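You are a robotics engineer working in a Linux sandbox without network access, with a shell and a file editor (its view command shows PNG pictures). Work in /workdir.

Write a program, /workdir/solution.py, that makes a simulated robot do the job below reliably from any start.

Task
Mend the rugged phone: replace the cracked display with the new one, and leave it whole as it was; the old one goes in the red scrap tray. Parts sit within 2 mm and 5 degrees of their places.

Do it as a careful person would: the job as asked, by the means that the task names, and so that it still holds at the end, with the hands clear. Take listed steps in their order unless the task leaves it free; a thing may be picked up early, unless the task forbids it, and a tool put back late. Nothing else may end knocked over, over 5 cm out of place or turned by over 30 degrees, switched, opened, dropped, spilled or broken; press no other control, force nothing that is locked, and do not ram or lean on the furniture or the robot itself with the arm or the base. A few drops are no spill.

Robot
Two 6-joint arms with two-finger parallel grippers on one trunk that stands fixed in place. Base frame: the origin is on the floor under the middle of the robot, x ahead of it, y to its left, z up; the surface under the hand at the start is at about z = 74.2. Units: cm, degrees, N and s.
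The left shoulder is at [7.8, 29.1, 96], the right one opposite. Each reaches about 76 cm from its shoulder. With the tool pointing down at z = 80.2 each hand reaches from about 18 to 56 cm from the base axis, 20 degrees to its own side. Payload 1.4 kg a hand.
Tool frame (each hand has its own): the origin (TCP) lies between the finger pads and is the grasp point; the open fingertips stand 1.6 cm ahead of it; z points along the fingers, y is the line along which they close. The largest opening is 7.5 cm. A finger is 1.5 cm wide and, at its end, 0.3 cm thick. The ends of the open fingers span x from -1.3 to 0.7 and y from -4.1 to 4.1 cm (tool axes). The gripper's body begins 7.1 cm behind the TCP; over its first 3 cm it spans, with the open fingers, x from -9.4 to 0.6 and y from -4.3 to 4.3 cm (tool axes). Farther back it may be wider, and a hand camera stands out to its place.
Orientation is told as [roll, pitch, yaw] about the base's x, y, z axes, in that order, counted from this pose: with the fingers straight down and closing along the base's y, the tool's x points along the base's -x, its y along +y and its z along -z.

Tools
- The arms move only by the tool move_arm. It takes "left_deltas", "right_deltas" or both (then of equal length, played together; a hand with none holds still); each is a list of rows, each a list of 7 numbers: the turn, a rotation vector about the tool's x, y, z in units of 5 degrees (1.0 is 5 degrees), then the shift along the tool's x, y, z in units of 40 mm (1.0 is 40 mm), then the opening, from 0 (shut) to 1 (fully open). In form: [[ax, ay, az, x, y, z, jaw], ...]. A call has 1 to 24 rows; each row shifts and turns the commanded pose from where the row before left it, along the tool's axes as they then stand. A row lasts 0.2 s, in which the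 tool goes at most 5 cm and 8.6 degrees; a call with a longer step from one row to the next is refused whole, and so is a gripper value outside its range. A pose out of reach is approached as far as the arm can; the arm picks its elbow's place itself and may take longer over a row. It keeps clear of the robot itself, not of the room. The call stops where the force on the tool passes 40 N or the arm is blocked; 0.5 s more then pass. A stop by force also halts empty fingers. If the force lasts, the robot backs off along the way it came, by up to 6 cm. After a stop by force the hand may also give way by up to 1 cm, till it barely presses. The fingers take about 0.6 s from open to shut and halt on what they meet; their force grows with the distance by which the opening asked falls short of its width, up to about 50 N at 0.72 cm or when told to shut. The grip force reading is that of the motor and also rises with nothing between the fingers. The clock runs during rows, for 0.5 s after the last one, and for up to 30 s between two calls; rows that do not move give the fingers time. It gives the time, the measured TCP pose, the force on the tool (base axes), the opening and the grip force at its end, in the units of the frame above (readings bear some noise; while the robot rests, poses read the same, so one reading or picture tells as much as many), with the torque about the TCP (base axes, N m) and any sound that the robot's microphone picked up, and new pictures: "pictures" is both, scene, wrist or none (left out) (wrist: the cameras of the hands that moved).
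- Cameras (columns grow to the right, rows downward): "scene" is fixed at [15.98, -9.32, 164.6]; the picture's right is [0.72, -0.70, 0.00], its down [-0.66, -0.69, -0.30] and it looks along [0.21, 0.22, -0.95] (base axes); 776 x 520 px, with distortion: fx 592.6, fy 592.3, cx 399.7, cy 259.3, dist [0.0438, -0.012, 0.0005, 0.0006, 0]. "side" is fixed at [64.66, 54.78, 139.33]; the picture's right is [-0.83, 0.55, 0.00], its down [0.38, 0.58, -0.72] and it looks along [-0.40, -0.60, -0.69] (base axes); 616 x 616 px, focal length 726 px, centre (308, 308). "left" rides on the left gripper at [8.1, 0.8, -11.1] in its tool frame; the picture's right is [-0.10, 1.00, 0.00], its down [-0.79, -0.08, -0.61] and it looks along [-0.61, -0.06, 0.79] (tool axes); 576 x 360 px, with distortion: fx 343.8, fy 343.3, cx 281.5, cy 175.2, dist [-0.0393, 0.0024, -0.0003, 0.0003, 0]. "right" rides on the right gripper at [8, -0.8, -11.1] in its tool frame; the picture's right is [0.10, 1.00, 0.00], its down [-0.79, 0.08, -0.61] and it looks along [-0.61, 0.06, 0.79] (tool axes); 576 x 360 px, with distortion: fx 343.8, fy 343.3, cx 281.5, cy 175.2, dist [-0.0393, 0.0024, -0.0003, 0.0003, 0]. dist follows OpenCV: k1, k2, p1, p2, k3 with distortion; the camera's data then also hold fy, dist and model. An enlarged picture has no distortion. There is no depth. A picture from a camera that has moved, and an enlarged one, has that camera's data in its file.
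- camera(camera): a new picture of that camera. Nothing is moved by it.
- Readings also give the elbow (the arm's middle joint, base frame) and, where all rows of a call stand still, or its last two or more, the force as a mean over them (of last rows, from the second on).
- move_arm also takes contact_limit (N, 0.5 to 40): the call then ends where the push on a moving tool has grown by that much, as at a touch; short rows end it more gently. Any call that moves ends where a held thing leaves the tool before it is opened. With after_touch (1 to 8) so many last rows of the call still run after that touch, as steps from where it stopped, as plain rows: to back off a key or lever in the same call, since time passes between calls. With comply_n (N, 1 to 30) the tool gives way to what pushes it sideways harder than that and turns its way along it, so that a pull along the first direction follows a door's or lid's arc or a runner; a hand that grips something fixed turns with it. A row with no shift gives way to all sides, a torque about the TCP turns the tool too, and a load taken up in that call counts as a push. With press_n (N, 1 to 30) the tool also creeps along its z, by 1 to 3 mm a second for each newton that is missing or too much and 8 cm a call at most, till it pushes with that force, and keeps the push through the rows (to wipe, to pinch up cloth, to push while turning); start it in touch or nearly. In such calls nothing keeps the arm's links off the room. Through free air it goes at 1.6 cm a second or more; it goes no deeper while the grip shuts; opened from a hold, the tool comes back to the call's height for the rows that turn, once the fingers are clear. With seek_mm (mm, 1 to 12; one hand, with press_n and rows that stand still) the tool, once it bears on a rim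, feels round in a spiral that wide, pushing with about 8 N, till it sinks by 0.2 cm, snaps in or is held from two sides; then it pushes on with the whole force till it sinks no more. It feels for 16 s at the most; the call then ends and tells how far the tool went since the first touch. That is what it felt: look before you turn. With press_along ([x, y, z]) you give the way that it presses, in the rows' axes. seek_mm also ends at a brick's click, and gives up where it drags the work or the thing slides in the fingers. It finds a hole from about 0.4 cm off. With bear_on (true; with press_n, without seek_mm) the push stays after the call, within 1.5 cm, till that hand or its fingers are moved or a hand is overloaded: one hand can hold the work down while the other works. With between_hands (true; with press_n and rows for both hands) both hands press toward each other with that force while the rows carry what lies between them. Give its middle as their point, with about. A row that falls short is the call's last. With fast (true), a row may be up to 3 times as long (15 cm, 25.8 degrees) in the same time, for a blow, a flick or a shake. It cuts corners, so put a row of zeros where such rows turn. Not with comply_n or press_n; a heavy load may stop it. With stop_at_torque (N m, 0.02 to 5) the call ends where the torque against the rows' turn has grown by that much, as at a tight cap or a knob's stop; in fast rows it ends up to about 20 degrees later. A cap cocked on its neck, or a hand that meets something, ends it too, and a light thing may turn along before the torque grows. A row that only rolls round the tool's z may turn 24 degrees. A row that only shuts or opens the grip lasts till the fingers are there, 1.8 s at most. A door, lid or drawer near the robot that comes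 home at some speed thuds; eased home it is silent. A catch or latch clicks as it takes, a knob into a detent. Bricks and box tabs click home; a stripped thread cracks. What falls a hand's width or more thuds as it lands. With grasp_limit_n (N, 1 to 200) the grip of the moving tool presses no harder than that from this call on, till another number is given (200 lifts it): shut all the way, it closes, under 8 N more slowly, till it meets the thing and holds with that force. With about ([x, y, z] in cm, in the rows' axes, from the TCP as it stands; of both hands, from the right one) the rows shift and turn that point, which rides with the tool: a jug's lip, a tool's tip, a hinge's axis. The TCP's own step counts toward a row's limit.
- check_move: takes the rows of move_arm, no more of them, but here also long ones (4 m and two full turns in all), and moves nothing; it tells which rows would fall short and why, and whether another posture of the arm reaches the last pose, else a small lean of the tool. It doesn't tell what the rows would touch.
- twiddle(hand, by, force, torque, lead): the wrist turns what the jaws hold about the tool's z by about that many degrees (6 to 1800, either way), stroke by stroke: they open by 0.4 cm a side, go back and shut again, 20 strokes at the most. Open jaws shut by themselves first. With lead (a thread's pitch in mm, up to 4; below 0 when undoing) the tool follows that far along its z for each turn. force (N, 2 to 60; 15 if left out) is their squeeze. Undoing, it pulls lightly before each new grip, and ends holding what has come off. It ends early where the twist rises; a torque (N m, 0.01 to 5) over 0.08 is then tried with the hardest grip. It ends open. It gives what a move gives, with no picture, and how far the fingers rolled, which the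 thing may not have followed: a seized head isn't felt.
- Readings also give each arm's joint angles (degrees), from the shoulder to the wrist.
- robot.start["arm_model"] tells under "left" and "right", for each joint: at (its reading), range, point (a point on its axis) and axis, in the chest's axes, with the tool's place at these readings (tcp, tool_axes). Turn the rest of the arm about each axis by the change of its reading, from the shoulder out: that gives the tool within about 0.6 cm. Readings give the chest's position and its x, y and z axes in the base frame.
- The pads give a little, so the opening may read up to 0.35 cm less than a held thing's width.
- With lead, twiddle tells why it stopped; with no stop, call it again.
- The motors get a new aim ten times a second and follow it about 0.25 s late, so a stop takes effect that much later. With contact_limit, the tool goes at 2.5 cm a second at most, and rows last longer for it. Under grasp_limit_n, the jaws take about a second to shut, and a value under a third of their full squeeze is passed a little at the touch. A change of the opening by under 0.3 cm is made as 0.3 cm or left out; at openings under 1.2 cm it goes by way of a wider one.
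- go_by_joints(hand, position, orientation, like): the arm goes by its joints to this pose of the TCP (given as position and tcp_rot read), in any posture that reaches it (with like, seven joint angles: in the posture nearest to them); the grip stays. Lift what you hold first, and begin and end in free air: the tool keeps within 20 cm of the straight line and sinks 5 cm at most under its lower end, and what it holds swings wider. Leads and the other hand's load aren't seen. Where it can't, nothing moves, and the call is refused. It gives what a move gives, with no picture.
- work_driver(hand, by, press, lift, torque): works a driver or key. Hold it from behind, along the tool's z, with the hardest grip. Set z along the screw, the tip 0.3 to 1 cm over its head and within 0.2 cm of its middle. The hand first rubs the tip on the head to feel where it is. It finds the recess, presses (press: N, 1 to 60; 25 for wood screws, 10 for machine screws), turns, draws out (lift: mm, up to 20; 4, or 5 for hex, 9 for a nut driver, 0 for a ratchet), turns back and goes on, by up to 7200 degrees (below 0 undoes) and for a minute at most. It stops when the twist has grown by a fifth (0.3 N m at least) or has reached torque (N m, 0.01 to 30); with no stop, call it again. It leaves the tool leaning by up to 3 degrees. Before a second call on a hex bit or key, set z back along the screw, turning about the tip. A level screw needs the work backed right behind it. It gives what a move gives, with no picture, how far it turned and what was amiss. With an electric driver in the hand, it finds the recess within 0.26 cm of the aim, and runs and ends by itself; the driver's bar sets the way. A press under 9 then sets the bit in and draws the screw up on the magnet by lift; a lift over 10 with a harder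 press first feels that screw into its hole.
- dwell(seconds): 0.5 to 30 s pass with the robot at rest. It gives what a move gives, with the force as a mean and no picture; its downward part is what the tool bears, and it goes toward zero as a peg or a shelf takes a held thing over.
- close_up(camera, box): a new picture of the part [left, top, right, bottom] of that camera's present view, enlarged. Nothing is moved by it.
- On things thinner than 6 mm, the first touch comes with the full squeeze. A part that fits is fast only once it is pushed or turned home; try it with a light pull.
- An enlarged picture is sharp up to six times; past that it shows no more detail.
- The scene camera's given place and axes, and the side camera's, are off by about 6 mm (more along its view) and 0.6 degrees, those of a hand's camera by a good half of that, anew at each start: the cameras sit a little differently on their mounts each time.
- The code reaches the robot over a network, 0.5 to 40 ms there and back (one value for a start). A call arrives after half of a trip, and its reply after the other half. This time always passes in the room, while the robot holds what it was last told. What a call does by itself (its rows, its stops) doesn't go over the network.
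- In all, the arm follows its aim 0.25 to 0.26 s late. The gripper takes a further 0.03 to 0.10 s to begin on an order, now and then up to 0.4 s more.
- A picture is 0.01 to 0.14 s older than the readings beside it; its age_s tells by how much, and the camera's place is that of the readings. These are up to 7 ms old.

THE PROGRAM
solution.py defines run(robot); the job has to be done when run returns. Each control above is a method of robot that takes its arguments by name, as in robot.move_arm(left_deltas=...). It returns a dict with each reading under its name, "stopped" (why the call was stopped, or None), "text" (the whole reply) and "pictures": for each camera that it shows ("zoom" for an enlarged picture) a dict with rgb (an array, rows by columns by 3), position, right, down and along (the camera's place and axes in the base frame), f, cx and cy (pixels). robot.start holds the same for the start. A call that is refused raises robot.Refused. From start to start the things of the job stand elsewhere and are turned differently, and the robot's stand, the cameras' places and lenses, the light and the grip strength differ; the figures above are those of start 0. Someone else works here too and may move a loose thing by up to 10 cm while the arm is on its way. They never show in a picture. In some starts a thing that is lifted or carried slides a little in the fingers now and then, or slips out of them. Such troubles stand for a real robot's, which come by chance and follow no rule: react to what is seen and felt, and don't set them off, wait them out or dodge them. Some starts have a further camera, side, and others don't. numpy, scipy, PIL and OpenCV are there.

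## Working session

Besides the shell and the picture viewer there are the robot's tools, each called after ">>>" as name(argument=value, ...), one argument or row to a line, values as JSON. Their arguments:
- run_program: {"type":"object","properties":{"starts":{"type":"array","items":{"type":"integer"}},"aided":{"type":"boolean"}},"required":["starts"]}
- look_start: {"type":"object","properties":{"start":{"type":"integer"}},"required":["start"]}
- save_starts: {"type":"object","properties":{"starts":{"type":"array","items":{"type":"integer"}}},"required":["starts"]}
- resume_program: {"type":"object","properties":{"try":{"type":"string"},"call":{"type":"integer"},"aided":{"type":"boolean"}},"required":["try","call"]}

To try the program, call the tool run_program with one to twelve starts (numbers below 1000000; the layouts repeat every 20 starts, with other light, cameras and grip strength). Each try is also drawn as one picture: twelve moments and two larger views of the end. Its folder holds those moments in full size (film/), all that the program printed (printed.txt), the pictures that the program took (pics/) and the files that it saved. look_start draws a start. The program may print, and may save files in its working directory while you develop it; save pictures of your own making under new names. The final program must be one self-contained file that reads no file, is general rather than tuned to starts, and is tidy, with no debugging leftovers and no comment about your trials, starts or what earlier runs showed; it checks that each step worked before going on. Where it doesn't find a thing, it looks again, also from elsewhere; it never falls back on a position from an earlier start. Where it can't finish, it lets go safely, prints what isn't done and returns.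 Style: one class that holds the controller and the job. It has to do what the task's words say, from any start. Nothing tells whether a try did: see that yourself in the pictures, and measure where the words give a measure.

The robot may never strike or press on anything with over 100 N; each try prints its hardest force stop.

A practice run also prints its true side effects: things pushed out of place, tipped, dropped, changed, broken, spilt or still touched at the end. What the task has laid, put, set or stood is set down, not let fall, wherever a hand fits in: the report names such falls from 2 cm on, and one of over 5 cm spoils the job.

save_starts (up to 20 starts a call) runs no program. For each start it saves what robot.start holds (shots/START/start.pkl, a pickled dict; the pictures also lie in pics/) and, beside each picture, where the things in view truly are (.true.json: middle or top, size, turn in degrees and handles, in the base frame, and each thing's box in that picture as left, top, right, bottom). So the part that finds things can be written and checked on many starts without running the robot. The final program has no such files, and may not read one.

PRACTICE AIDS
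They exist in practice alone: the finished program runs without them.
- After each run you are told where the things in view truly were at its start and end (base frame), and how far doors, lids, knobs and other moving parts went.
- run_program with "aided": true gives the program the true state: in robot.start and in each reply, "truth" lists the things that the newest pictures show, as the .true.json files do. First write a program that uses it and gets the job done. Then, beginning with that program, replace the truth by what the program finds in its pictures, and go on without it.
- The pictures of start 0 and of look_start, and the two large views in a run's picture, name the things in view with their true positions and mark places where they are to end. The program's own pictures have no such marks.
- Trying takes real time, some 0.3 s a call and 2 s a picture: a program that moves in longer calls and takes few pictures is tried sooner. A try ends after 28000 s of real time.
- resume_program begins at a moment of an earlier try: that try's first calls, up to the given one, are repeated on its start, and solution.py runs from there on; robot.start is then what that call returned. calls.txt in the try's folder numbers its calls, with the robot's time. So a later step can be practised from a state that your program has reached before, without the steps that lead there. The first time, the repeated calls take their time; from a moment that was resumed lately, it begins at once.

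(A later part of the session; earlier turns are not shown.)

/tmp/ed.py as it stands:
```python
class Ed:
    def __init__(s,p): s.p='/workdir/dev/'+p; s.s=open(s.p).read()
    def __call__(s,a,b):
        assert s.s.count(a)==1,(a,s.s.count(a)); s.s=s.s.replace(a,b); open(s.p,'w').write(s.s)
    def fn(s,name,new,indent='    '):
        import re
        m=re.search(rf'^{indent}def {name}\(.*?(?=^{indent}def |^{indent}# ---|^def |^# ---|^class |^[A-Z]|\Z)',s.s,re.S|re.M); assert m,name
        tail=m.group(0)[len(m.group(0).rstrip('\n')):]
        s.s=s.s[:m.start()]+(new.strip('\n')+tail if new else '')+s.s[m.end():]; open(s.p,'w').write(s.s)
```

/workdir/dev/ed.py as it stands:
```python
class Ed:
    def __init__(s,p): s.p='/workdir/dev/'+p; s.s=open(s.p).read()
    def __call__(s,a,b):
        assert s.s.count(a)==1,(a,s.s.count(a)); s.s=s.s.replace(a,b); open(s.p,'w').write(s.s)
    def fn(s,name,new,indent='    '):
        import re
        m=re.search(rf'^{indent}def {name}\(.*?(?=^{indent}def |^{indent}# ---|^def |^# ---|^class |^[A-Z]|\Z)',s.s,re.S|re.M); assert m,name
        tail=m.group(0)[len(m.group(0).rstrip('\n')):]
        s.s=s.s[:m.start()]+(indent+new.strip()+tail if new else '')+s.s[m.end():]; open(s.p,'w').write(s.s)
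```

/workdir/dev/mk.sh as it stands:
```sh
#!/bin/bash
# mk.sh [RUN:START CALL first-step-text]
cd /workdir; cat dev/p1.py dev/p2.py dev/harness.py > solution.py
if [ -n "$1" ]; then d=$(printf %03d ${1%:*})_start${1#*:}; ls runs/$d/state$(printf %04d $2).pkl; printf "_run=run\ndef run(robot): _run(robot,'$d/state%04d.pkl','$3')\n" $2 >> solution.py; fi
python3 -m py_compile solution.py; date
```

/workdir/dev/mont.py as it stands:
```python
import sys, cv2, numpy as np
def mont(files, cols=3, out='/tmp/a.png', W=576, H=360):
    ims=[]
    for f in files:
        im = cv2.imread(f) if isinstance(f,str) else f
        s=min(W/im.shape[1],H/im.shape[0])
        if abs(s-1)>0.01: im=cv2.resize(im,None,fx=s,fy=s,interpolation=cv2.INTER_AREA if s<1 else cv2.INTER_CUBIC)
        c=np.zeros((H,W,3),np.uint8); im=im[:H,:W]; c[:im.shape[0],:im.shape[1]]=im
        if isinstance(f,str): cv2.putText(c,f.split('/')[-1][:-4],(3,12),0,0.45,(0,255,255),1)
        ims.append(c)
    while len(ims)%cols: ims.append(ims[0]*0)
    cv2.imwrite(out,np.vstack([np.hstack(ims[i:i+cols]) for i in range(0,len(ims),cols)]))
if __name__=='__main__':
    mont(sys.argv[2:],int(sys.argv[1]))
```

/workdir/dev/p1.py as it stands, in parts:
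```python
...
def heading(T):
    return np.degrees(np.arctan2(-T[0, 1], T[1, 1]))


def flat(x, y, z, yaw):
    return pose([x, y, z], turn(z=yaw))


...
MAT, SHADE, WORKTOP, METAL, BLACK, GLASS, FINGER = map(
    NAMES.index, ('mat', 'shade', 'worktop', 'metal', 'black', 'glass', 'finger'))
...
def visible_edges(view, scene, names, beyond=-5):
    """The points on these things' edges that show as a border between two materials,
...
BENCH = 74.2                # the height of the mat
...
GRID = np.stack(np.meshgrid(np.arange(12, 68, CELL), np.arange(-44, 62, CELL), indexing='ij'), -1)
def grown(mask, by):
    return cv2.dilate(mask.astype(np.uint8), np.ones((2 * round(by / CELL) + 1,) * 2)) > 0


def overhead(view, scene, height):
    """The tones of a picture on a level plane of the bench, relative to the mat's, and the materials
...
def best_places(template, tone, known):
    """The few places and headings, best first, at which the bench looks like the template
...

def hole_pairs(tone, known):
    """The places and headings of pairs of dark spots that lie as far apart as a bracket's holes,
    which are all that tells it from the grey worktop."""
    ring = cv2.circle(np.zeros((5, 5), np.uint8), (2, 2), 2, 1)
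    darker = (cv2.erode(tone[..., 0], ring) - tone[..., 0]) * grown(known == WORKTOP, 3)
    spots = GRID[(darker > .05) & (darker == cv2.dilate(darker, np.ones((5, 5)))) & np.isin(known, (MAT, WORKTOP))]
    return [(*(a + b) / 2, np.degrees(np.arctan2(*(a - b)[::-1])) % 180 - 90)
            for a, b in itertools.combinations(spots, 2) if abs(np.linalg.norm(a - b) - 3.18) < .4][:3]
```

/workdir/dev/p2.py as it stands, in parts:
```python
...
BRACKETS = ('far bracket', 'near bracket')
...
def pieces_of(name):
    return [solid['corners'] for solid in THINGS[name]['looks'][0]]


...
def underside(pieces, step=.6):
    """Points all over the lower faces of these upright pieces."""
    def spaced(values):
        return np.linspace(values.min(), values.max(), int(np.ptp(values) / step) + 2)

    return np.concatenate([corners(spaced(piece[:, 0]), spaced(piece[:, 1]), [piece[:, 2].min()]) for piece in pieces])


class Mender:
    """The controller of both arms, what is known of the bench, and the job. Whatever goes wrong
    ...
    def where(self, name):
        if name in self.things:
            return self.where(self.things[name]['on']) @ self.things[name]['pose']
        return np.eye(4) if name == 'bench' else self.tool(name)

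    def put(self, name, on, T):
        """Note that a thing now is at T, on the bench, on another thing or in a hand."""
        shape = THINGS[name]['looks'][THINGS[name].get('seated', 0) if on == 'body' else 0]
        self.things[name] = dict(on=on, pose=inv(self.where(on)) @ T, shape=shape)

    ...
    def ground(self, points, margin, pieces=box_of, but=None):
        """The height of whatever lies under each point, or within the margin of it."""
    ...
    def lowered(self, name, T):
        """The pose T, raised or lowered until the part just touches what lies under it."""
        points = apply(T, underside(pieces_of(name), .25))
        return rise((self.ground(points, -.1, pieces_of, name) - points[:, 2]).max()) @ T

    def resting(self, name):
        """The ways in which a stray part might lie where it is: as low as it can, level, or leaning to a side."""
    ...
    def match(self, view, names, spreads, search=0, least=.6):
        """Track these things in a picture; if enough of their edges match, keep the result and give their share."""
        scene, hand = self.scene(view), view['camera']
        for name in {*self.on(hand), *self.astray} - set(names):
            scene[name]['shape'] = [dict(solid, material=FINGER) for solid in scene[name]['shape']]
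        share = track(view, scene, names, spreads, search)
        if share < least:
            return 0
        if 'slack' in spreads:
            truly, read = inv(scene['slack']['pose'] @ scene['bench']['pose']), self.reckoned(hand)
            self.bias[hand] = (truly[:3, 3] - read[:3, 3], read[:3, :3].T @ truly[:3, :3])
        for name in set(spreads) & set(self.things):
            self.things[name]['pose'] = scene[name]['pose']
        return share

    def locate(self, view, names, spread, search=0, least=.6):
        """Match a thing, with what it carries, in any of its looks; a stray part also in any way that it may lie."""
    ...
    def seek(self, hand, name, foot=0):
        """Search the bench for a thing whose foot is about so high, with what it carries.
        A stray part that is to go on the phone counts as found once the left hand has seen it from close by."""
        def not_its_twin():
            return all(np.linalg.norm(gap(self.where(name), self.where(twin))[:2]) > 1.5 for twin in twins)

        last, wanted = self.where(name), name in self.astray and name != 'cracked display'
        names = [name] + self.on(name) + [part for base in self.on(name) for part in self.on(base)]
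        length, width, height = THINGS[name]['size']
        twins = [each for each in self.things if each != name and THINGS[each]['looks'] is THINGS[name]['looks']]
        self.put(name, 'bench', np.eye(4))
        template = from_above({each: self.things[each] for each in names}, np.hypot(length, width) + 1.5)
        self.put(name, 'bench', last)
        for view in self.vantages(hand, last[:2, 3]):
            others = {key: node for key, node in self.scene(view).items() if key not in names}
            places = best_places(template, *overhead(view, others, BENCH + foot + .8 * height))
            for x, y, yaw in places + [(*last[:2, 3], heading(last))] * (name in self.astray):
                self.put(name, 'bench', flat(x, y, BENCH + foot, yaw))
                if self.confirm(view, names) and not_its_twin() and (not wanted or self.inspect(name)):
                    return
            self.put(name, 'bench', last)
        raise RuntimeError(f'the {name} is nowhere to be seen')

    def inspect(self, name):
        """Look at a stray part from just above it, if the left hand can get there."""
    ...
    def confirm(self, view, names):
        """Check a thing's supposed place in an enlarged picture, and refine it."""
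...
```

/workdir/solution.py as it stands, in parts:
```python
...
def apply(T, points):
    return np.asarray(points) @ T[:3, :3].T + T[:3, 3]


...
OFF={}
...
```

```bash
cd /workdir/dev; cat > e54.py <<'EOF'
from ed import Ed
e=Ed('p1.py')
e.fn('hole_pairs','''def hole_pairs(tone, known):
    """The places and headings of the best pairs of dark spots that lie as far apart as a bracket's holes,
    which are all that tells it from the grey worktop."""
    ring = cv2.circle(np.zeros((5, 5), np.uint8), (2, 2), 2, 1)
    darker = (cv2.erode(tone[..., 0], ring) - tone[..., 0]) * grown(known == WORKTOP, 3)
    found = (darker > .05) & (darker == cv2.dilate(darker, np.ones((5, 5)))) & np.isin(known, (MAT, WORKTOP))
    spots = GRID[found][np.argsort(-darker[found])]
    return [(*(a + b) / 2, np.degrees(np.arctan2(*(a - b)[::-1])) % 180 - 90)
            for i, a in enumerate(spots) for b in spots[:i] if abs(np.linalg.norm(a - b) - 3.18) < .4][:2]
''',indent='')
e=Ed('p2.py')
e("""        if share < least:
            return 0
""","""        if share < least or names[0] in self.astray and len(visible_edges(view, scene, names)['uv']) < 34:
            return 0
""")
e("""            places = best_places(template, *overhead(view, others, BENCH + foot + .8 * height))
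            for x, y, yaw in places + [(*last[:2, 3], heading(last))] * (name in self.astray):
                self.put(name, 'bench', flat(x, y, BENCH + foot, yaw))
                if self.confirm(view, names) and not_its_twin() and (not wanted or self.inspect(name)):
                    return
""","""            plan = overhead(view, others, BENCH + foot + .8 * height)
            places = (hole_pairs(*plan) if name in BRACKETS else []) + best_places(template, *plan)
            for x, y, yaw in places + [(*last[:2, 3], heading(last))] * (name in self.astray):
                self.put(name, 'bench', flat(x, y, BENCH + foot, yaw))
                if self.confirm(view, names) and not_its_twin() and (not wanted or self.inspect(name) and not_its_twin()):
                    return
""")
EOF
PYTHONPATH=. python3 e54.py; cd ..; ls runs/069_start146/state* runs/069_start137/state* runs/069_start141/state*; dev/mk.sh 69:146 313 "fit the far"; cat >> solution.py <<'EOF'
STOP=lambda step,a,m: a and a[0]=='bezel'
EOF
python3 -m py_compile solution.py
```

```text
runs/069_start137/state0000.pkl
runs/069_start137/state0006.pkl
runs/069_start137/state0010.pkl
runs/069_start137/state0016.pkl
runs/069_start137/state0023.pkl
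runs/069_start137/state0029.pkl
runs/069_start137/state0072.pkl
runs/069_start137/state0129.pkl
runs/069_start137/state0185.pkl
runs/069_start137/state0207.pkl
runs/069_start137/state0234.pkl
runs/069_start137/state0268.pkl
runs/069_start137/state0317.pkl
runs/069_start137/state0563.pkl
runs/069_start137/state1169.pkl
runs/069_start141/state0000.pkl
runs/069_start141/state0006.pkl
runs/069_start141/state0010.pkl
runs/069_start141/state0016.pkl
runs/069_start141/state0023.pkl
runs/069_start141/state0029.pkl
runs/069_start141/state0077.pkl
runs/069_start141/state0131.pkl
runs/069_start141/state0244.pkl
runs/069_start141/state0271.pkl
runs/069_start141/state0299.pkl
runs/069_start141/state0333.pkl
runs/069_start141/state0387.pkl
runs/069_start141/state0769.pkl
runs/069_start146/state0000.pkl
runs/069_start146/state0006.pkl
runs/069_start146/state0010.pkl
runs/069_start146/state0016.pkl
runs/069_start146/state0023.pkl
runs/069_start146/state0033.pkl
runs/069_start146/state0083.pkl
runs/069_start146/state0136.pkl
runs/069_start146/state0194.pkl
runs/069_start146/state0218.pkl
runs/069_start146/state0237.pkl
runs/069_start146/state0271.pkl
runs/069_start146/state0313.pkl
runs/069_start146/state0492.pkl
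runs/069_start146/state0313.pkl
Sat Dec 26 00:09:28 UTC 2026
```

>>> resume_program(
  try="069_start146",
  call=313,
  aided=true,
)

```text
start 146: the program ran to its end; ended at 801 s after 329 calls; force stops 0; side effects: rp grey on the floor; picture: runs/070_start146/film.png
truly, at the start (base frame, cm): rugged phone body middle [38.0, 9.5, 76.3], turned -90.0 degrees; new display middle [26.9, 19.9, 75.5], turned -70.0 degrees; phone bezel middle [38.0, 9.5, 77.0], turned -90.0 degrees; orange bumper middle [44.6, 9.5, 77.1], turned -90.0 degrees; grey bumper middle [31.3, 9.5, 77.1], turned -90.0 degrees; cracked display middle [38.0, 9.5, 76.8], turned -90.0 degrees; scrap top [38.0, -13.0, 74.6], turned -90.0 degrees; screen rest middle [26.9, 19.9, 74.7], turned -73.0 degrees; red scrap tray middle [38.0, -13.0, 75.4], turned -90.0 degrees; leaflet middle [63.8, 4.9, 87.5], turned -89.0 degrees; purple cloth middle [36.8, -38.2, 75.5], its own corners [[40.0, -31.5, 74.2], [33.8, -36.9, 74.1], [31.2, -48.6, 74.1], [47.6, -37.1, 74.1]], 25% lying open
truly, at the end (base frame, cm): rugged phone body middle [38.0, 9.5, 76.3], turned -90.0 degrees; new display middle [38.0, 9.5, 76.8], turned -90.0 degrees; display bracket middle [31.9, 9.6, 76.9], turned -90.0 degrees; display bracket middle [43.9, 9.5, 76.9], turned -90.0 degrees; phone bezel middle [30.6, -0.6, 74.5], turned -90.0 degrees; orange bumper middle [47.7, 42.5, 74.8], turned -109.0 degrees; grey bumper middle [-66.4, -13.9, 0.7], turned 113.0 degrees; cracked display middle [37.9, -13.1, 74.8], turned -90.0 degrees; scrap top [38.0, -13.0, 74.6], turned -90.0 degrees; screen rest middle [26.9, 19.9, 74.7], turned -73.0 degrees; purple cloth middle [36.8, -38.2, 75.5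], its own corners [[40.0, -31.5, 74.2], [33.8, -36.9, 74.1], [31.2, -48.6, 74.1], [47.6, -37.1, 74.1]], 25% lying open; red scrap tray middle [38.0, -13.0, 75.4], turned -90.0 degrees; leaflet middle [63.8, 4.9, 87.5], turned -89.0 degrees
Trouble: the far bracket was not where it had been.
Trouble: the far bracket was not where it had been.
313 far bracket ok 2; Trouble: the near bracket was not where it had been.
Trouble: the near bracket was not where it had been.
Trouble: the near bracket was not where it had been.
Trouble: the near bracket was not where it had been.
Trouble: the near bracket was not where it had been.
442 near bracket ok 5; calls 642 t 800.6
```

```bash
cd /workdir; grep -v TRUTH runs/070_start146/dev.txt | awk -F'[][]' '$2>=440 && $2<=500' | cut -c1-160 | grep -v "see l fixture" | head -90
```

```text
[441]    see l far bra s0 0.83
[441]   sits far bracket True [-0.07 -0.01  0.07 -0.02 -0.    0.29] [] TRUE [43.9, 9.5, 76.9] [76.7, 77.1] t0
[442] =====  near bracket t=566
[446]    see l near br s2 0.00 near [0. 0. 0. 0. 0. 0.]
[446]    see l near br s2 0.00 near [0. 0. 0. 0. 0. 0.]
[446]    see l near br s2 0.00 near [0. 0. 0. 0. 0. 0.]
[446]   lose near bracket [36.   36.62 74.2  -0.  ]
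[446] TROUBLE in expect the near bracket was not where it had been
[453]    see s near br s1.5 0.49 near [ 0.08 -0.03 -0.14 -2.82  1.18 -2.3 ]
[453]    see s near br s1.5 0.57 near [ 0.08 -0.06 -0.07 -1.76 -2.51 -0.84]
[453]    see s near br s1.5 0.40 near [ 0.08 -0.06 -0.07 -1.75 -2.5  -0.84]
[453]    see s near br s1.5 0.49 near [ 0.08 -0.03 -0.14 -2.82  1.18 -2.3 ]
[453]    see s near br s1.5 0.57 near [ 0.08 -0.06 -0.07 -1.76 -2.51 -0.84]
[453]    see s near br s1.5 0.40 near [ 0.08 -0.06 -0.07 -1.75 -2.5  -0.84]
[453]    see s near br s1.5 0.49 near [ 0.08 -0.03 -0.14 -2.82  1.18 -2.3 ]
[453]    see s near br s1.5 0.57 near [ 0.08 -0.06 -0.07 -1.76 -2.51 -0.84]
[453]    see s near br s1.5 0.40 near [ 0.08 -0.06 -0.07 -1.75 -2.5  -0.84]
[453]    see s near br s1.5 0.22 near [-0.53 -0.46 -0.71  2.1  -1.14  0.22]
[453]    see s near br s1.5 0.32 near [-0.55 -0.53 -0.8   1.37 -0.02  0.68]
[453]    see s near br s1.5 0.22 near [-0.55 -0.53 -0.81  1.28 -0.    0.67]
[453]    see s near br s1.5 0.33 near [-0.28 -0.17 -0.19 -2.95  1.3   8.94]
[453]    see s near br s1.5 0.37 near [-0.54 -0.39 -0.04 -1.84 -0.28  0.46]
[453]    see s near br s1.5 0.24 near [-0.16 -0.11 -0.01 -1.87 -0.35  2.3 ]
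[454]    see s near br s1.5 0.06 near [-0.26  0.19 -0.07  0.04 -0.03  2.19]
[454]    see s near br s1.5 0.10 near [-0.2   0.02 -0.11  0.38 -0.12 -0.1 ]
[454]    see s near br s1.5 0.09 near [-0.04 -0.08 -0.05  0.42  0.55 -0.63]
[454]    see s near br s1.5 0.06 near [-0.26  0.19 -0.07  0.04 -0.03  2.19]
[454]    see s near br s1.5 0.10 near [-0.2   0.02 -0.11  0.38 -0.12 -0.1 ]
[454]    see s near br s1.5 0.09 near [-0.04 -0.08 -0.05  0.42  0.55 -0.63]
[454]    see s near br s1.5 0.06 near [-0.26  0.19 -0.07  0.04 -0.03  2.19]
[454]    see s near br s1.5 0.10 near [-0.2   0.02 -0.11  0.38 -0.12 -0.1 ]
[454]    see s near br s1.5 0.09 near [-0.04 -0.08 -0.05  0.42  0.55 -0.63]
[454]    see s near br s1.5 0.00 near [0. 0. 0. 0. 0. 0.]
[454]    see s near br s1.5 0.11 near [-0.64 -0.21 -0.29 -0.47  0.56 -3.09]
[454]    see s near br s1.5 0.10 near [-1.23  0.2  -0.22  0.03  0.32 -4.34]
[454]    see s near br s1.5 0.04 near [-0.    0.3  -0.17  0.16  0.42  1.32]
[454]    see s near br s1.5 0.10 near [-0.22 -0.03 -0.07  0.66  0.51 -1.02]
[454]    see s near br s1.5 0.11 near [-0.15 -0.04 -0.06  0.29  0.46 -2.67]
[455]    see s near br s1.5 0.00 near [0. 0. 0. 0. 0. 0.]
[455]    see s near br s1.5 0.17 near [ 0.72 -0.14  0.03 -0.25  0.17 -0.56]
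[455]    see s near br s1.5 0.17 near [ 0.72 -0.14  0.03 -0.25  0.17 -0.56]
[455]    see s near br s1.5 0.00 near [0. 0. 0. 0. 0. 0.]
[455]    see s near br s1.5 0.17 near [ 0.72 -0.14  0.03 -0.25  0.17 -0.56]
[455]    see s near br s1.5 0.17 near [ 0.72 -0.14  0.03 -0.25  0.17 -0.56]
[455]    see s near br s1.5 0.00 near [0. 0. 0. 0. 0. 0.]
[455]    see s near br s1.5 0.17 near [ 0.72 -0.14  0.03 -0.25  0.17 -0.56]
[455]    see s near br s1.5 0.17 near [ 0.72 -0.14  0.03 -0.25  0.17 -0.56]
[455]    see s near br s1.5 0.00 near [0. 0. 0. 0. 0. 0.]
[455]    see s near br s1.5 0.20 near [ 0.76 -0.39 -0.12  0.12  0.2   0.28]
[455]    see s near br s1.5 0.20 near [ 0.76 -0.39 -0.12  0.12  0.2   0.28]
[455]    see s near br s1.5 0.00 near [0. 0. 0. 0. 0. 0.]
[455]    see s near br s1.5 0.15 near [ 0.75  0.32 -0.28 -0.85  0.23 -1.24]
[455]    see s near br s1.5 0.15 near [ 0.75  0.32 -0.28 -0.85  0.23 -1.24]
[456]    see s near br s1.5 0.00 near [0. 0. 0. 0. 0. 0.]
[456]    see s near br s1.5 0.20 near [ 0.71  0.1  -0.03 -0.31  0.17 -0.51]
[456]    see s near br s1.5 0.20 near [ 0.71  0.1  -0.03 -0.31  0.17 -0.51]
[456]    see s near br s1.5 0.00 near [0. 0. 0. 0. 0. 0.]
[456]    see s near br s1.5 0.20 near [ 0.71  0.1  -0.03 -0.31  0.17 -0.51]
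[456]    see s near br s1.5 0.20 near [ 0.71  0.1  -0.03 -0.31  0.17 -0.51]
[456]    see s near br s1.5 0.00 near [0. 0. 0. 0. 0. 0.]
[456]    see s near br s1.5 0.20 near [ 0.71  0.1  -0.03 -0.31  0.17 -0.51]
[456]    see s near br s1.5 0.20 near [ 0.71  0.1  -0.03 -0.31  0.17 -0.51]
[456]    see s near br s1.5 0.00 near [0. 0. 0. 0. 0. 0.]
[456]    see s near br s1.5 0.20 near [0.74 0.1  0.01 0.12 0.18 0.29]
[456]    see s near br s1.5 0.20 near [0.74 0.1  0.01 0.12 0.18 0.29]
[456]    see s near br s1.5 0.00 near [0. 0. 0. 0. 0. 0.]
[456]    see s near br s1.5 0.17 near [ 0.73  0.02 -0.04  0.01  0.19 -1.27]
[456]    see s near br s1.5 0.17 near [ 0.73  0.02 -0.04  0.01  0.19 -1.27]
[457]    see s near br s1.5 0.00 near [0. 0. 0. 0. 0. 0.]
[457]    see s near br s1.5 0.20 near [ 0.59  0.23 -0.09 -0.38  0.15 -0.55]
[457]    see s near br s1.5 0.20 near [ 0.59  0.23 -0.09 -0.38  0.15 -0.55]
[457]    see s near br s1.5 0.00 near [0. 0. 0. 0. 0. 0.]
[457]    see s near br s1.5 0.20 near [ 0.59  0.23 -0.09 -0.38  0.15 -0.55]
[457]    see s near br s1.5 0.20 near [ 0.59  0.23 -0.09 -0.38  0.15 -0.55]
[457]    see s near br s1.5 0.00 near [0. 0. 0. 0. 0. 0.]
[457]    see s near br s1.5 0.20 near [ 0.59  0.23 -0.09 -0.38  0.15 -0.55]
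[457]    see s near br s1.5 0.20 near [ 0.59  0.23 -0.09 -0.38  0.15 -0.55]
[457]    see s near br s1.5 0.00 near [0. 0. 0. 0. 0. 0.]
[457]    see s near br s1.5 0.20 near [ 0.62 -0.13 -0.03  0.06  0.15  0.29]
[457]    see s near br s1.5 0.20 near [ 0.62 -0.13 -0.03  0.06  0.15  0.29]
[457]    see s near br s1.5 0.00 near [0. 0. 0. 0. 0. 0.]
[457]    see s near br s1.5 0.15 near [ 0.61 -0.02  0.03 -0.77  0.17 -1.27]
[457]    see s near br s1.5 0.15 near [ 0.61 -0.02  0.03 -0.77  0.17 -1.27]
[458]    see s near br s1.5 0.05 near [ 0.29  1.2   0.62  0.35  0.01 -0.51]
[458]    see s near br s1.5 0.00 near [0. 0. 0. 0. 0. 0.]
[458]    see s near br s1.5 0.00 near [0. 0. 0. 0. 0. 0.]
[458]    see s near br s1.5 0.05 near [ 0.29  1.2   0.62  0.35  0.01 -0.51]
[458]    see s near br s1.5 0.00 near [0. 0. 0. 0. 0. 0.]
[458]    see s near br s1.5 0.00 near [0. 0. 0. 0. 0. 0.]
[458]    see s near br s1.5 0.05 near [ 0.29  1.2   0.62  0.35  0.01 -0.51]
```

```bash
cd /workdir; cat > dev/cond.py <<'EOF'
import sys,re,glob
run,a,b=sys.argv[1],int(sys.argv[2]),int(sys.argv[3]); d=f"/workdir/runs/{int(run.split(':')[0]):03d}_start{run.split(':')[1]}"
last=None; out=[]
for l in open(d+'/dev.txt'):
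    n=int(l[1:l.index(']')])
    if not a<=n<=b or 'TRUTH' in l or 'CHECK' in l: continue
    m=re.match(r'\[\d+\]\s+see (\w) (.{1,7}) s(\S+) (\d\.\d\d)',l)
    if m:
        key=(n,m[2])
        if out and out[-1][0]==key:
            if float(m[4])>out[-1][1]: out[-1]=(key,float(m[4]),l)
            continue
        out.append((key,float(m[4]),l))
    else: out.append((None,0,l))
for k,s,l in out:
    if k is None or s>=float(sys.argv[4] if len(sys.argv)>4 else 0): print(l.rstrip()[:170])
EOF
python3 dev/cond.py 70:146 442 610 .3 | grep -v "see l fixture"
```

```text
[442] =====  near bracket t=566
[446]   lose near bracket [36.   36.62 74.2  -0.  ]
[446] TROUBLE in expect the near bracket was not where it had been
[453]    see s near br s1.5 0.57 near [ 0.08 -0.06 -0.07 -1.76 -2.51 -0.84]
[462]    see l near br s1.5 0.96 near [ 0.06 -0.03 -0.32 -1.3  -1.59  1.73]
[466]    see l near br s2 0.94 near [ 0.57 -0.33 -0.26 -0.54  4.32  0.36]
[466]   inspect near bracket 0.94 [41.75 41.34 74.03 21.73]
[466]   seek near bracket [41.75 41.34 74.03 21.73] tilt [-1.86  2.76]
[471]    see l near br s2 0.88 near [ 0.01 -0.08 -0.08  0.83  0.26  0.51]
[473]    see l near br s0.6 0.87 near [ 0.02 -0.09 -0.   -0.25  0.3  -0.23]
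[477]    see l near br s0 0.48 near [ 0.08 -0.01  0.04 -0.28 -0.06  0.11]
[477]   lose near bracket [41.85 41.19 74.2  21.99]
[477] TROUBLE in expect the near bracket was not where it had been
[484]    see s near br s1.5 0.55 near [ 0.07 -0.06 -0.07 -1.69 -2.29 -0.81]
[489]    see s near br s1.5 0.62 near [ 0.25 -0.66 -0.25 -3.36 -3.51 -0.96]
[494]    see l near br s2 0.76 near [-0.45  0.5  -0.28  0.27  2.36 -0.07]
[494]   inspect near bracket 0.76 [41.9  41.25 74.02 20.86]
[494]   seek near bracket [41.9  41.25 74.02 20.86] tilt [-3.05 -1.19]
[499]    see l near br s2 0.90 near [-0.04  0.04  0.05  1.38  2.93  0.85]
[501]    see l near br s0.6 0.56 near [-0.13 -0.02 -0.06 -0.75  1.81  0.13]
[501]   lose near bracket [41.84 41.28 74.2  21.71]
[501] TROUBLE in expect the near bracket was not where it had been
[508]    see s near br s1.5 0.53 near [ 0.08 -0.05 -0.08 -1.69 -2.16 -0.74]
[513]    see s near br s1.5 0.57 near [ 0.23 -0.76 -0.25 -1.27 -2.12  0.85]
[517]    see l near br s1.5 0.94 near [ 0.1  -0.02 -0.3  -0.16 -1.3   2.21]
[522]    see l near br s2 0.92 near [ 0.52 -0.36 -0.19 -1.59  2.79 -0.24]
[522]   inspect near bracket 0.92 [41.78 41.32 74.04 21.62]
[522]   seek near bracket [41.78 41.32 74.04 21.62] tilt [-1.77  1.5 ]
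[527]    see l near br s2 0.88 near [ 0.04 -0.03 -0.1  -0.25  1.55  0.16]
[529]    see l near br s0.6 0.80 near [-0.05 -0.01  0.01  0.23  1.53  0.  ]
[535]    see l near br s0 0.50 near [ 0.06 -0.11  0.    0.09 -0.04 -0.03]
[535]   lose near bracket [41.79 41.27 74.2  21.79]
[535] TROUBLE in expect the near bracket was not where it had been
[542]    see s near br s1.5 0.55 near [ 0.08 -0.06 -0.06 -1.62 -2.62 -0.8 ]
[547]    see s near br s1.5 0.55 near [ 0.29 -0.77 -0.26 -1.41 -2.09  0.79]
[551]    see l near br s1.5 0.92 near [ 0.12 -0.07 -0.25 -0.24 -1.   -1.22]
[556]    see l near br s2 0.94 near [ 0.52 -0.36 -0.19 -0.98  3.19 -0.11]
[556]   inspect near bracket 0.94 [41.75 41.3  74.03 21.88]
[556]   seek near bracket [41.75 41.3  74.03 21.88] tilt [-1.21  2.18]
[561]    see l near br s2 0.90 near [ 0.06 -0.13 -0.06  0.23  2.01  0.38]
[563]    see l near br s0.6 0.59 near [-0.19  0.04 -0.06  1.76  0.73 -2.12]
[563]   lose near bracket [41.85 41.2  74.2  22.25]
[563] TROUBLE in expect the near bracket was not where it had been
[570]    see s near br s1.5 0.57 near [ 0.08 -0.06 -0.07 -1.76 -2.17 -0.85]
[575]    see s near br s1.5 0.55 near [ 0.24 -0.69 -0.22 -1.36 -1.99  0.33]
[579]    see l near br s1.5 0.89 near [ 0.14 -0.04 -0.27  0.11 -0.84 -1.17]
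[584]    see l near br s2 0.94 near [ 0.53 -0.38 -0.2  -1.82  3.58 -0.25]
[584]   inspect near bracket 0.94 [41.75 41.31 74.01 21.81]
[584]   seek near bracket [41.75 41.31 74.01 21.81] tilt [-1.71  2.74]
[589]    see l near br s2 0.90 near [ 0.09 -0.05 -0.14 -0.39  0.45 -0.07]
[591]    see l near br s0.6 0.74 near [ 0.   -0.02  0.04 -1.11 -0.4  -1.03]
[597]    see l near br s0 0.68 near [ 0.1  -0.07 -0.02  0.28  0.11  0.04]
[599]   grasp near bracket w=4.32 lean 3 held [ 0.02  0.   -0.01  0.16  0.52 -0.  ]
```

```bash
cd /workdir; rm -f /tmp/a.png; python3 dev/dv.py 70:146 1 3 471 473 477 501 535 563 | tail
```

```text
(no output)
```

View /tmp/a.png

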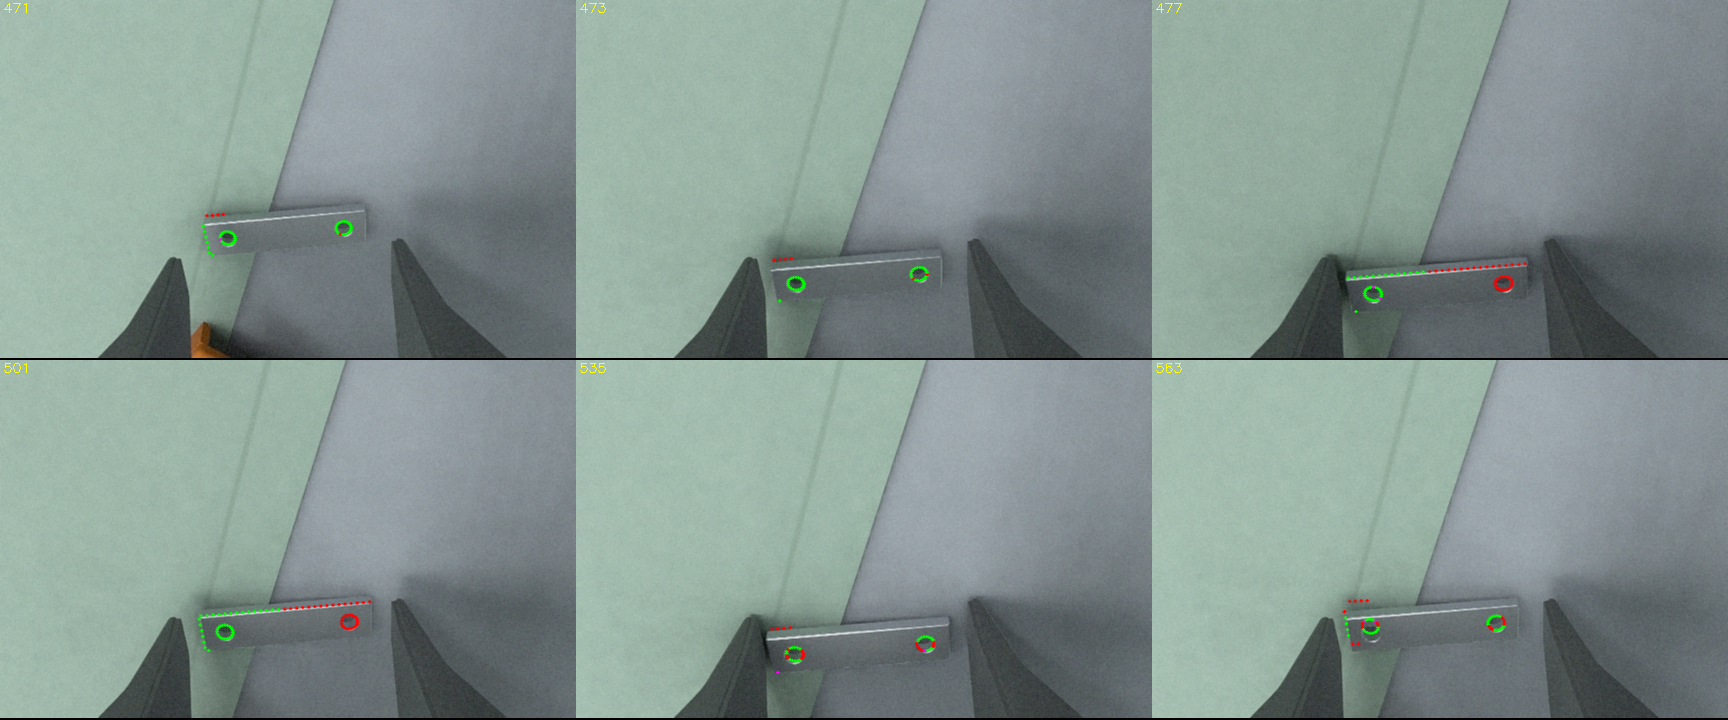

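```bash
cd /workdir/dev; cat > e55.py <<'EOF'
from ed import Ed
e=Ed('p2.py')
e("""        points = underside(pieces_of(name), .25)
        for _ in range(4):
""","""        points = underside(pieces_of(name), .25)
        if self.ground(apply(level, points), 1.5, but=name).max() == BENCH:
            return [self.lowered(name, level)]
        for _ in range(4):
""")
e("""        starts = [thing['pose']] + (self.resting(name) if search and name in self.astray else [])
""","""        starts = [thing['pose']]
        if search and name in self.astray:
            starts += [T for T in self.resting(name) if not np.allclose(T, starts[0], atol=.01)]
""")
e("""        return self.locate(view, [name], spread, search)

""","""        return self.locate(view, [name], spread, search, .6 - .04 * min(self.attempt, 4) * (search < 1))

""")
EOF
PYTHONPATH=. python3 e55.py; cd ..; dev/mk.sh; cat >> solution.py <<'EOF'
_st=Mender.steps
def _steps(m):
    s=_st(m); return s[:6]+s[-1:]
Mender.steps=_steps
_gr=Mender.keep_room
def keep_room(m):
    OFF.update({'grey bumper':(40,36,20) if m.where('fixture')[1,3]>7 else (42,31.5,-25)})
Mender.keep_room=keep_room
EOF
python3 -m py_compile solution.py
```

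```text
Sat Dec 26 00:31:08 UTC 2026
```

>>> run_program(
  starts=[140,135],
  aided=true,
)

```text
start 140: the program ran to its end; ended at 203 s after 168 calls; force stops 0; side effects: none; picture: runs/071_start140/film.png
truly, at the start (base frame, cm): rugged phone body middle [38.0, 9.5, 76.3], turned -90.0 degrees; new display middle [38.9, 24.8, 75.5], turned -80.0 degrees; phone bezel middle [38.0, 9.5, 77.0], turned -90.0 degrees; orange bumper middle [44.6, 9.5, 77.1], turned -90.0 degrees; grey bumper middle [31.4, 9.5, 77.1], turned -90.0 degrees; cracked display middle [38.0, 9.5, 76.8], turned -90.0 degrees; scrap top [38.0, -13.0, 74.6], turned -90.0 degrees; red scrap tray middle [38.0, -13.0, 75.4], turned -90.0 degrees; screen rest middle [38.9, 24.8, 74.7], turned -83.0 degrees; leaflet middle [64.9, 5.1, 87.5], turned -99.0 degrees; purple cloth middle [36.8, -38.2, 75.5], its own corners [[40.0, -31.5, 74.2], [33.7, -36.9, 74.1], [31.2, -48.6, 74.1], [47.6, -37.1, 74.1]], 25% lying open
truly, at the end (base frame, cm): rugged phone body middle [38.0, 9.5, 76.3], turned -90.0 degrees; new display middle [38.9, 24.8, 75.5], turned -80.0 degrees; phone bezel middle [38.0, 9.5, 77.0], turned -90.0 degrees; orange bumper middle [44.7, 9.5, 77.1], turned -90.0 degrees; grey bumper middle [31.4, 9.5, 77.1], turned -91.0 degrees; cracked display middle [38.0, 9.6, 76.8], turned -90.0 degrees; scrap top [38.0, -13.0, 74.6], turned -90.0 degrees; purple cloth middle [36.8, -38.2, 75.5], its own corners [[40.0, -31.5, 74.2], [33.7, -36.9, 74.1], [31.2, -48.6, 74.1], [47.6, -37.1, 74.1]], 25% lying open; screen rest middle [38.9, 24.8, 74.7], turned -83.0 degrees; red scrap tray middle [38.0, -13.0, 75.4], turned -90.0 degrees
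0 ok ; 6 ok ; 10 right ok ; 16 left ok ; 23 ok ; 23 grey bumper ok ; Trouble: the grey bumper was not where it had been.
75 grey bumper ok 1; 163 ok ; The phone is mended.
calls 168 t 202.6

start 135: the program ran to its end; ended at 193 s after 163 calls; force stops 0; side effects: none; picture: runs/071_start135/film.png
truly, at the start (base frame, cm): rugged phone body middle [38.0, 4.5, 76.3], turned -90.0 degrees; new display middle [38.8, 16.9, 75.5], turned -63.0 degrees; phone bezel middle [38.0, 4.5, 77.0], turned -90.0 degrees; orange bumper middle [44.6, 4.5, 77.1], turned -90.0 degrees; grey bumper middle [31.4, 4.5, 77.1], turned -90.0 degrees; cracked display middle [38.0, 4.5, 76.8], turned -90.0 degrees; scrap top [38.0, -18.0, 74.6], turned -90.0 degrees; screen rest middle [38.8, 16.9, 74.7], turned -66.0 degrees; red scrap tray middle [38.0, -18.0, 75.4], turned -90.0 degrees; leaflet middle [69.7, 0.6, 87.5], turned -88.0 degrees; purple cloth middle [36.8, -43.2, 75.5], its own corners [[40.0, -36.5, 74.2], [33.7, -41.9, 74.1], [31.2, -53.6, 74.1], [47.6, -42.1, 74.1]], 25% lying open
truly, at the end (base frame, cm): rugged phone body middle [38.0, 4.5, 76.3], turned -90.0 degrees; new display middle [38.8, 16.9, 75.5], turned -63.0 degrees; phone bezel middle [38.0, 4.5, 77.0], turned -90.0 degrees; orange bumper middle [44.7, 4.5, 77.1], turned -90.0 degrees; grey bumper middle [31.4, 4.5, 77.1], turned -90.0 degrees; cracked display middle [38.0, 4.5, 76.8], turned -90.0 degrees; scrap top [38.0, -18.0, 74.6], turned -90.0 degrees; purple cloth middle [36.8, -43.2, 75.5], its own corners [[40.0, -36.5, 74.2], [33.7, -41.9, 74.1], [31.2, -53.6, 74.1], [47.6, -42.1, 74.1]], 25% lying open; red scrap tray middle [38.0, -18.0, 75.4],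 turned -90.0 degrees; screen rest middle [38.8, 16.9, 74.7], turned -66.0 degrees
0 ok ; 6 ok ; 10 right ok ; 16 left ok ; 23 ok ; 23 grey bumper ok ; Trouble: the grey bumper was not where it had been.
73 grey bumper ok 1; 158 ok ; The phone is mended.
calls 163 t 193.2
```

```bash
cd /workdir; dev/mk.sh
```

```text
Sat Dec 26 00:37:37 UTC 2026
```

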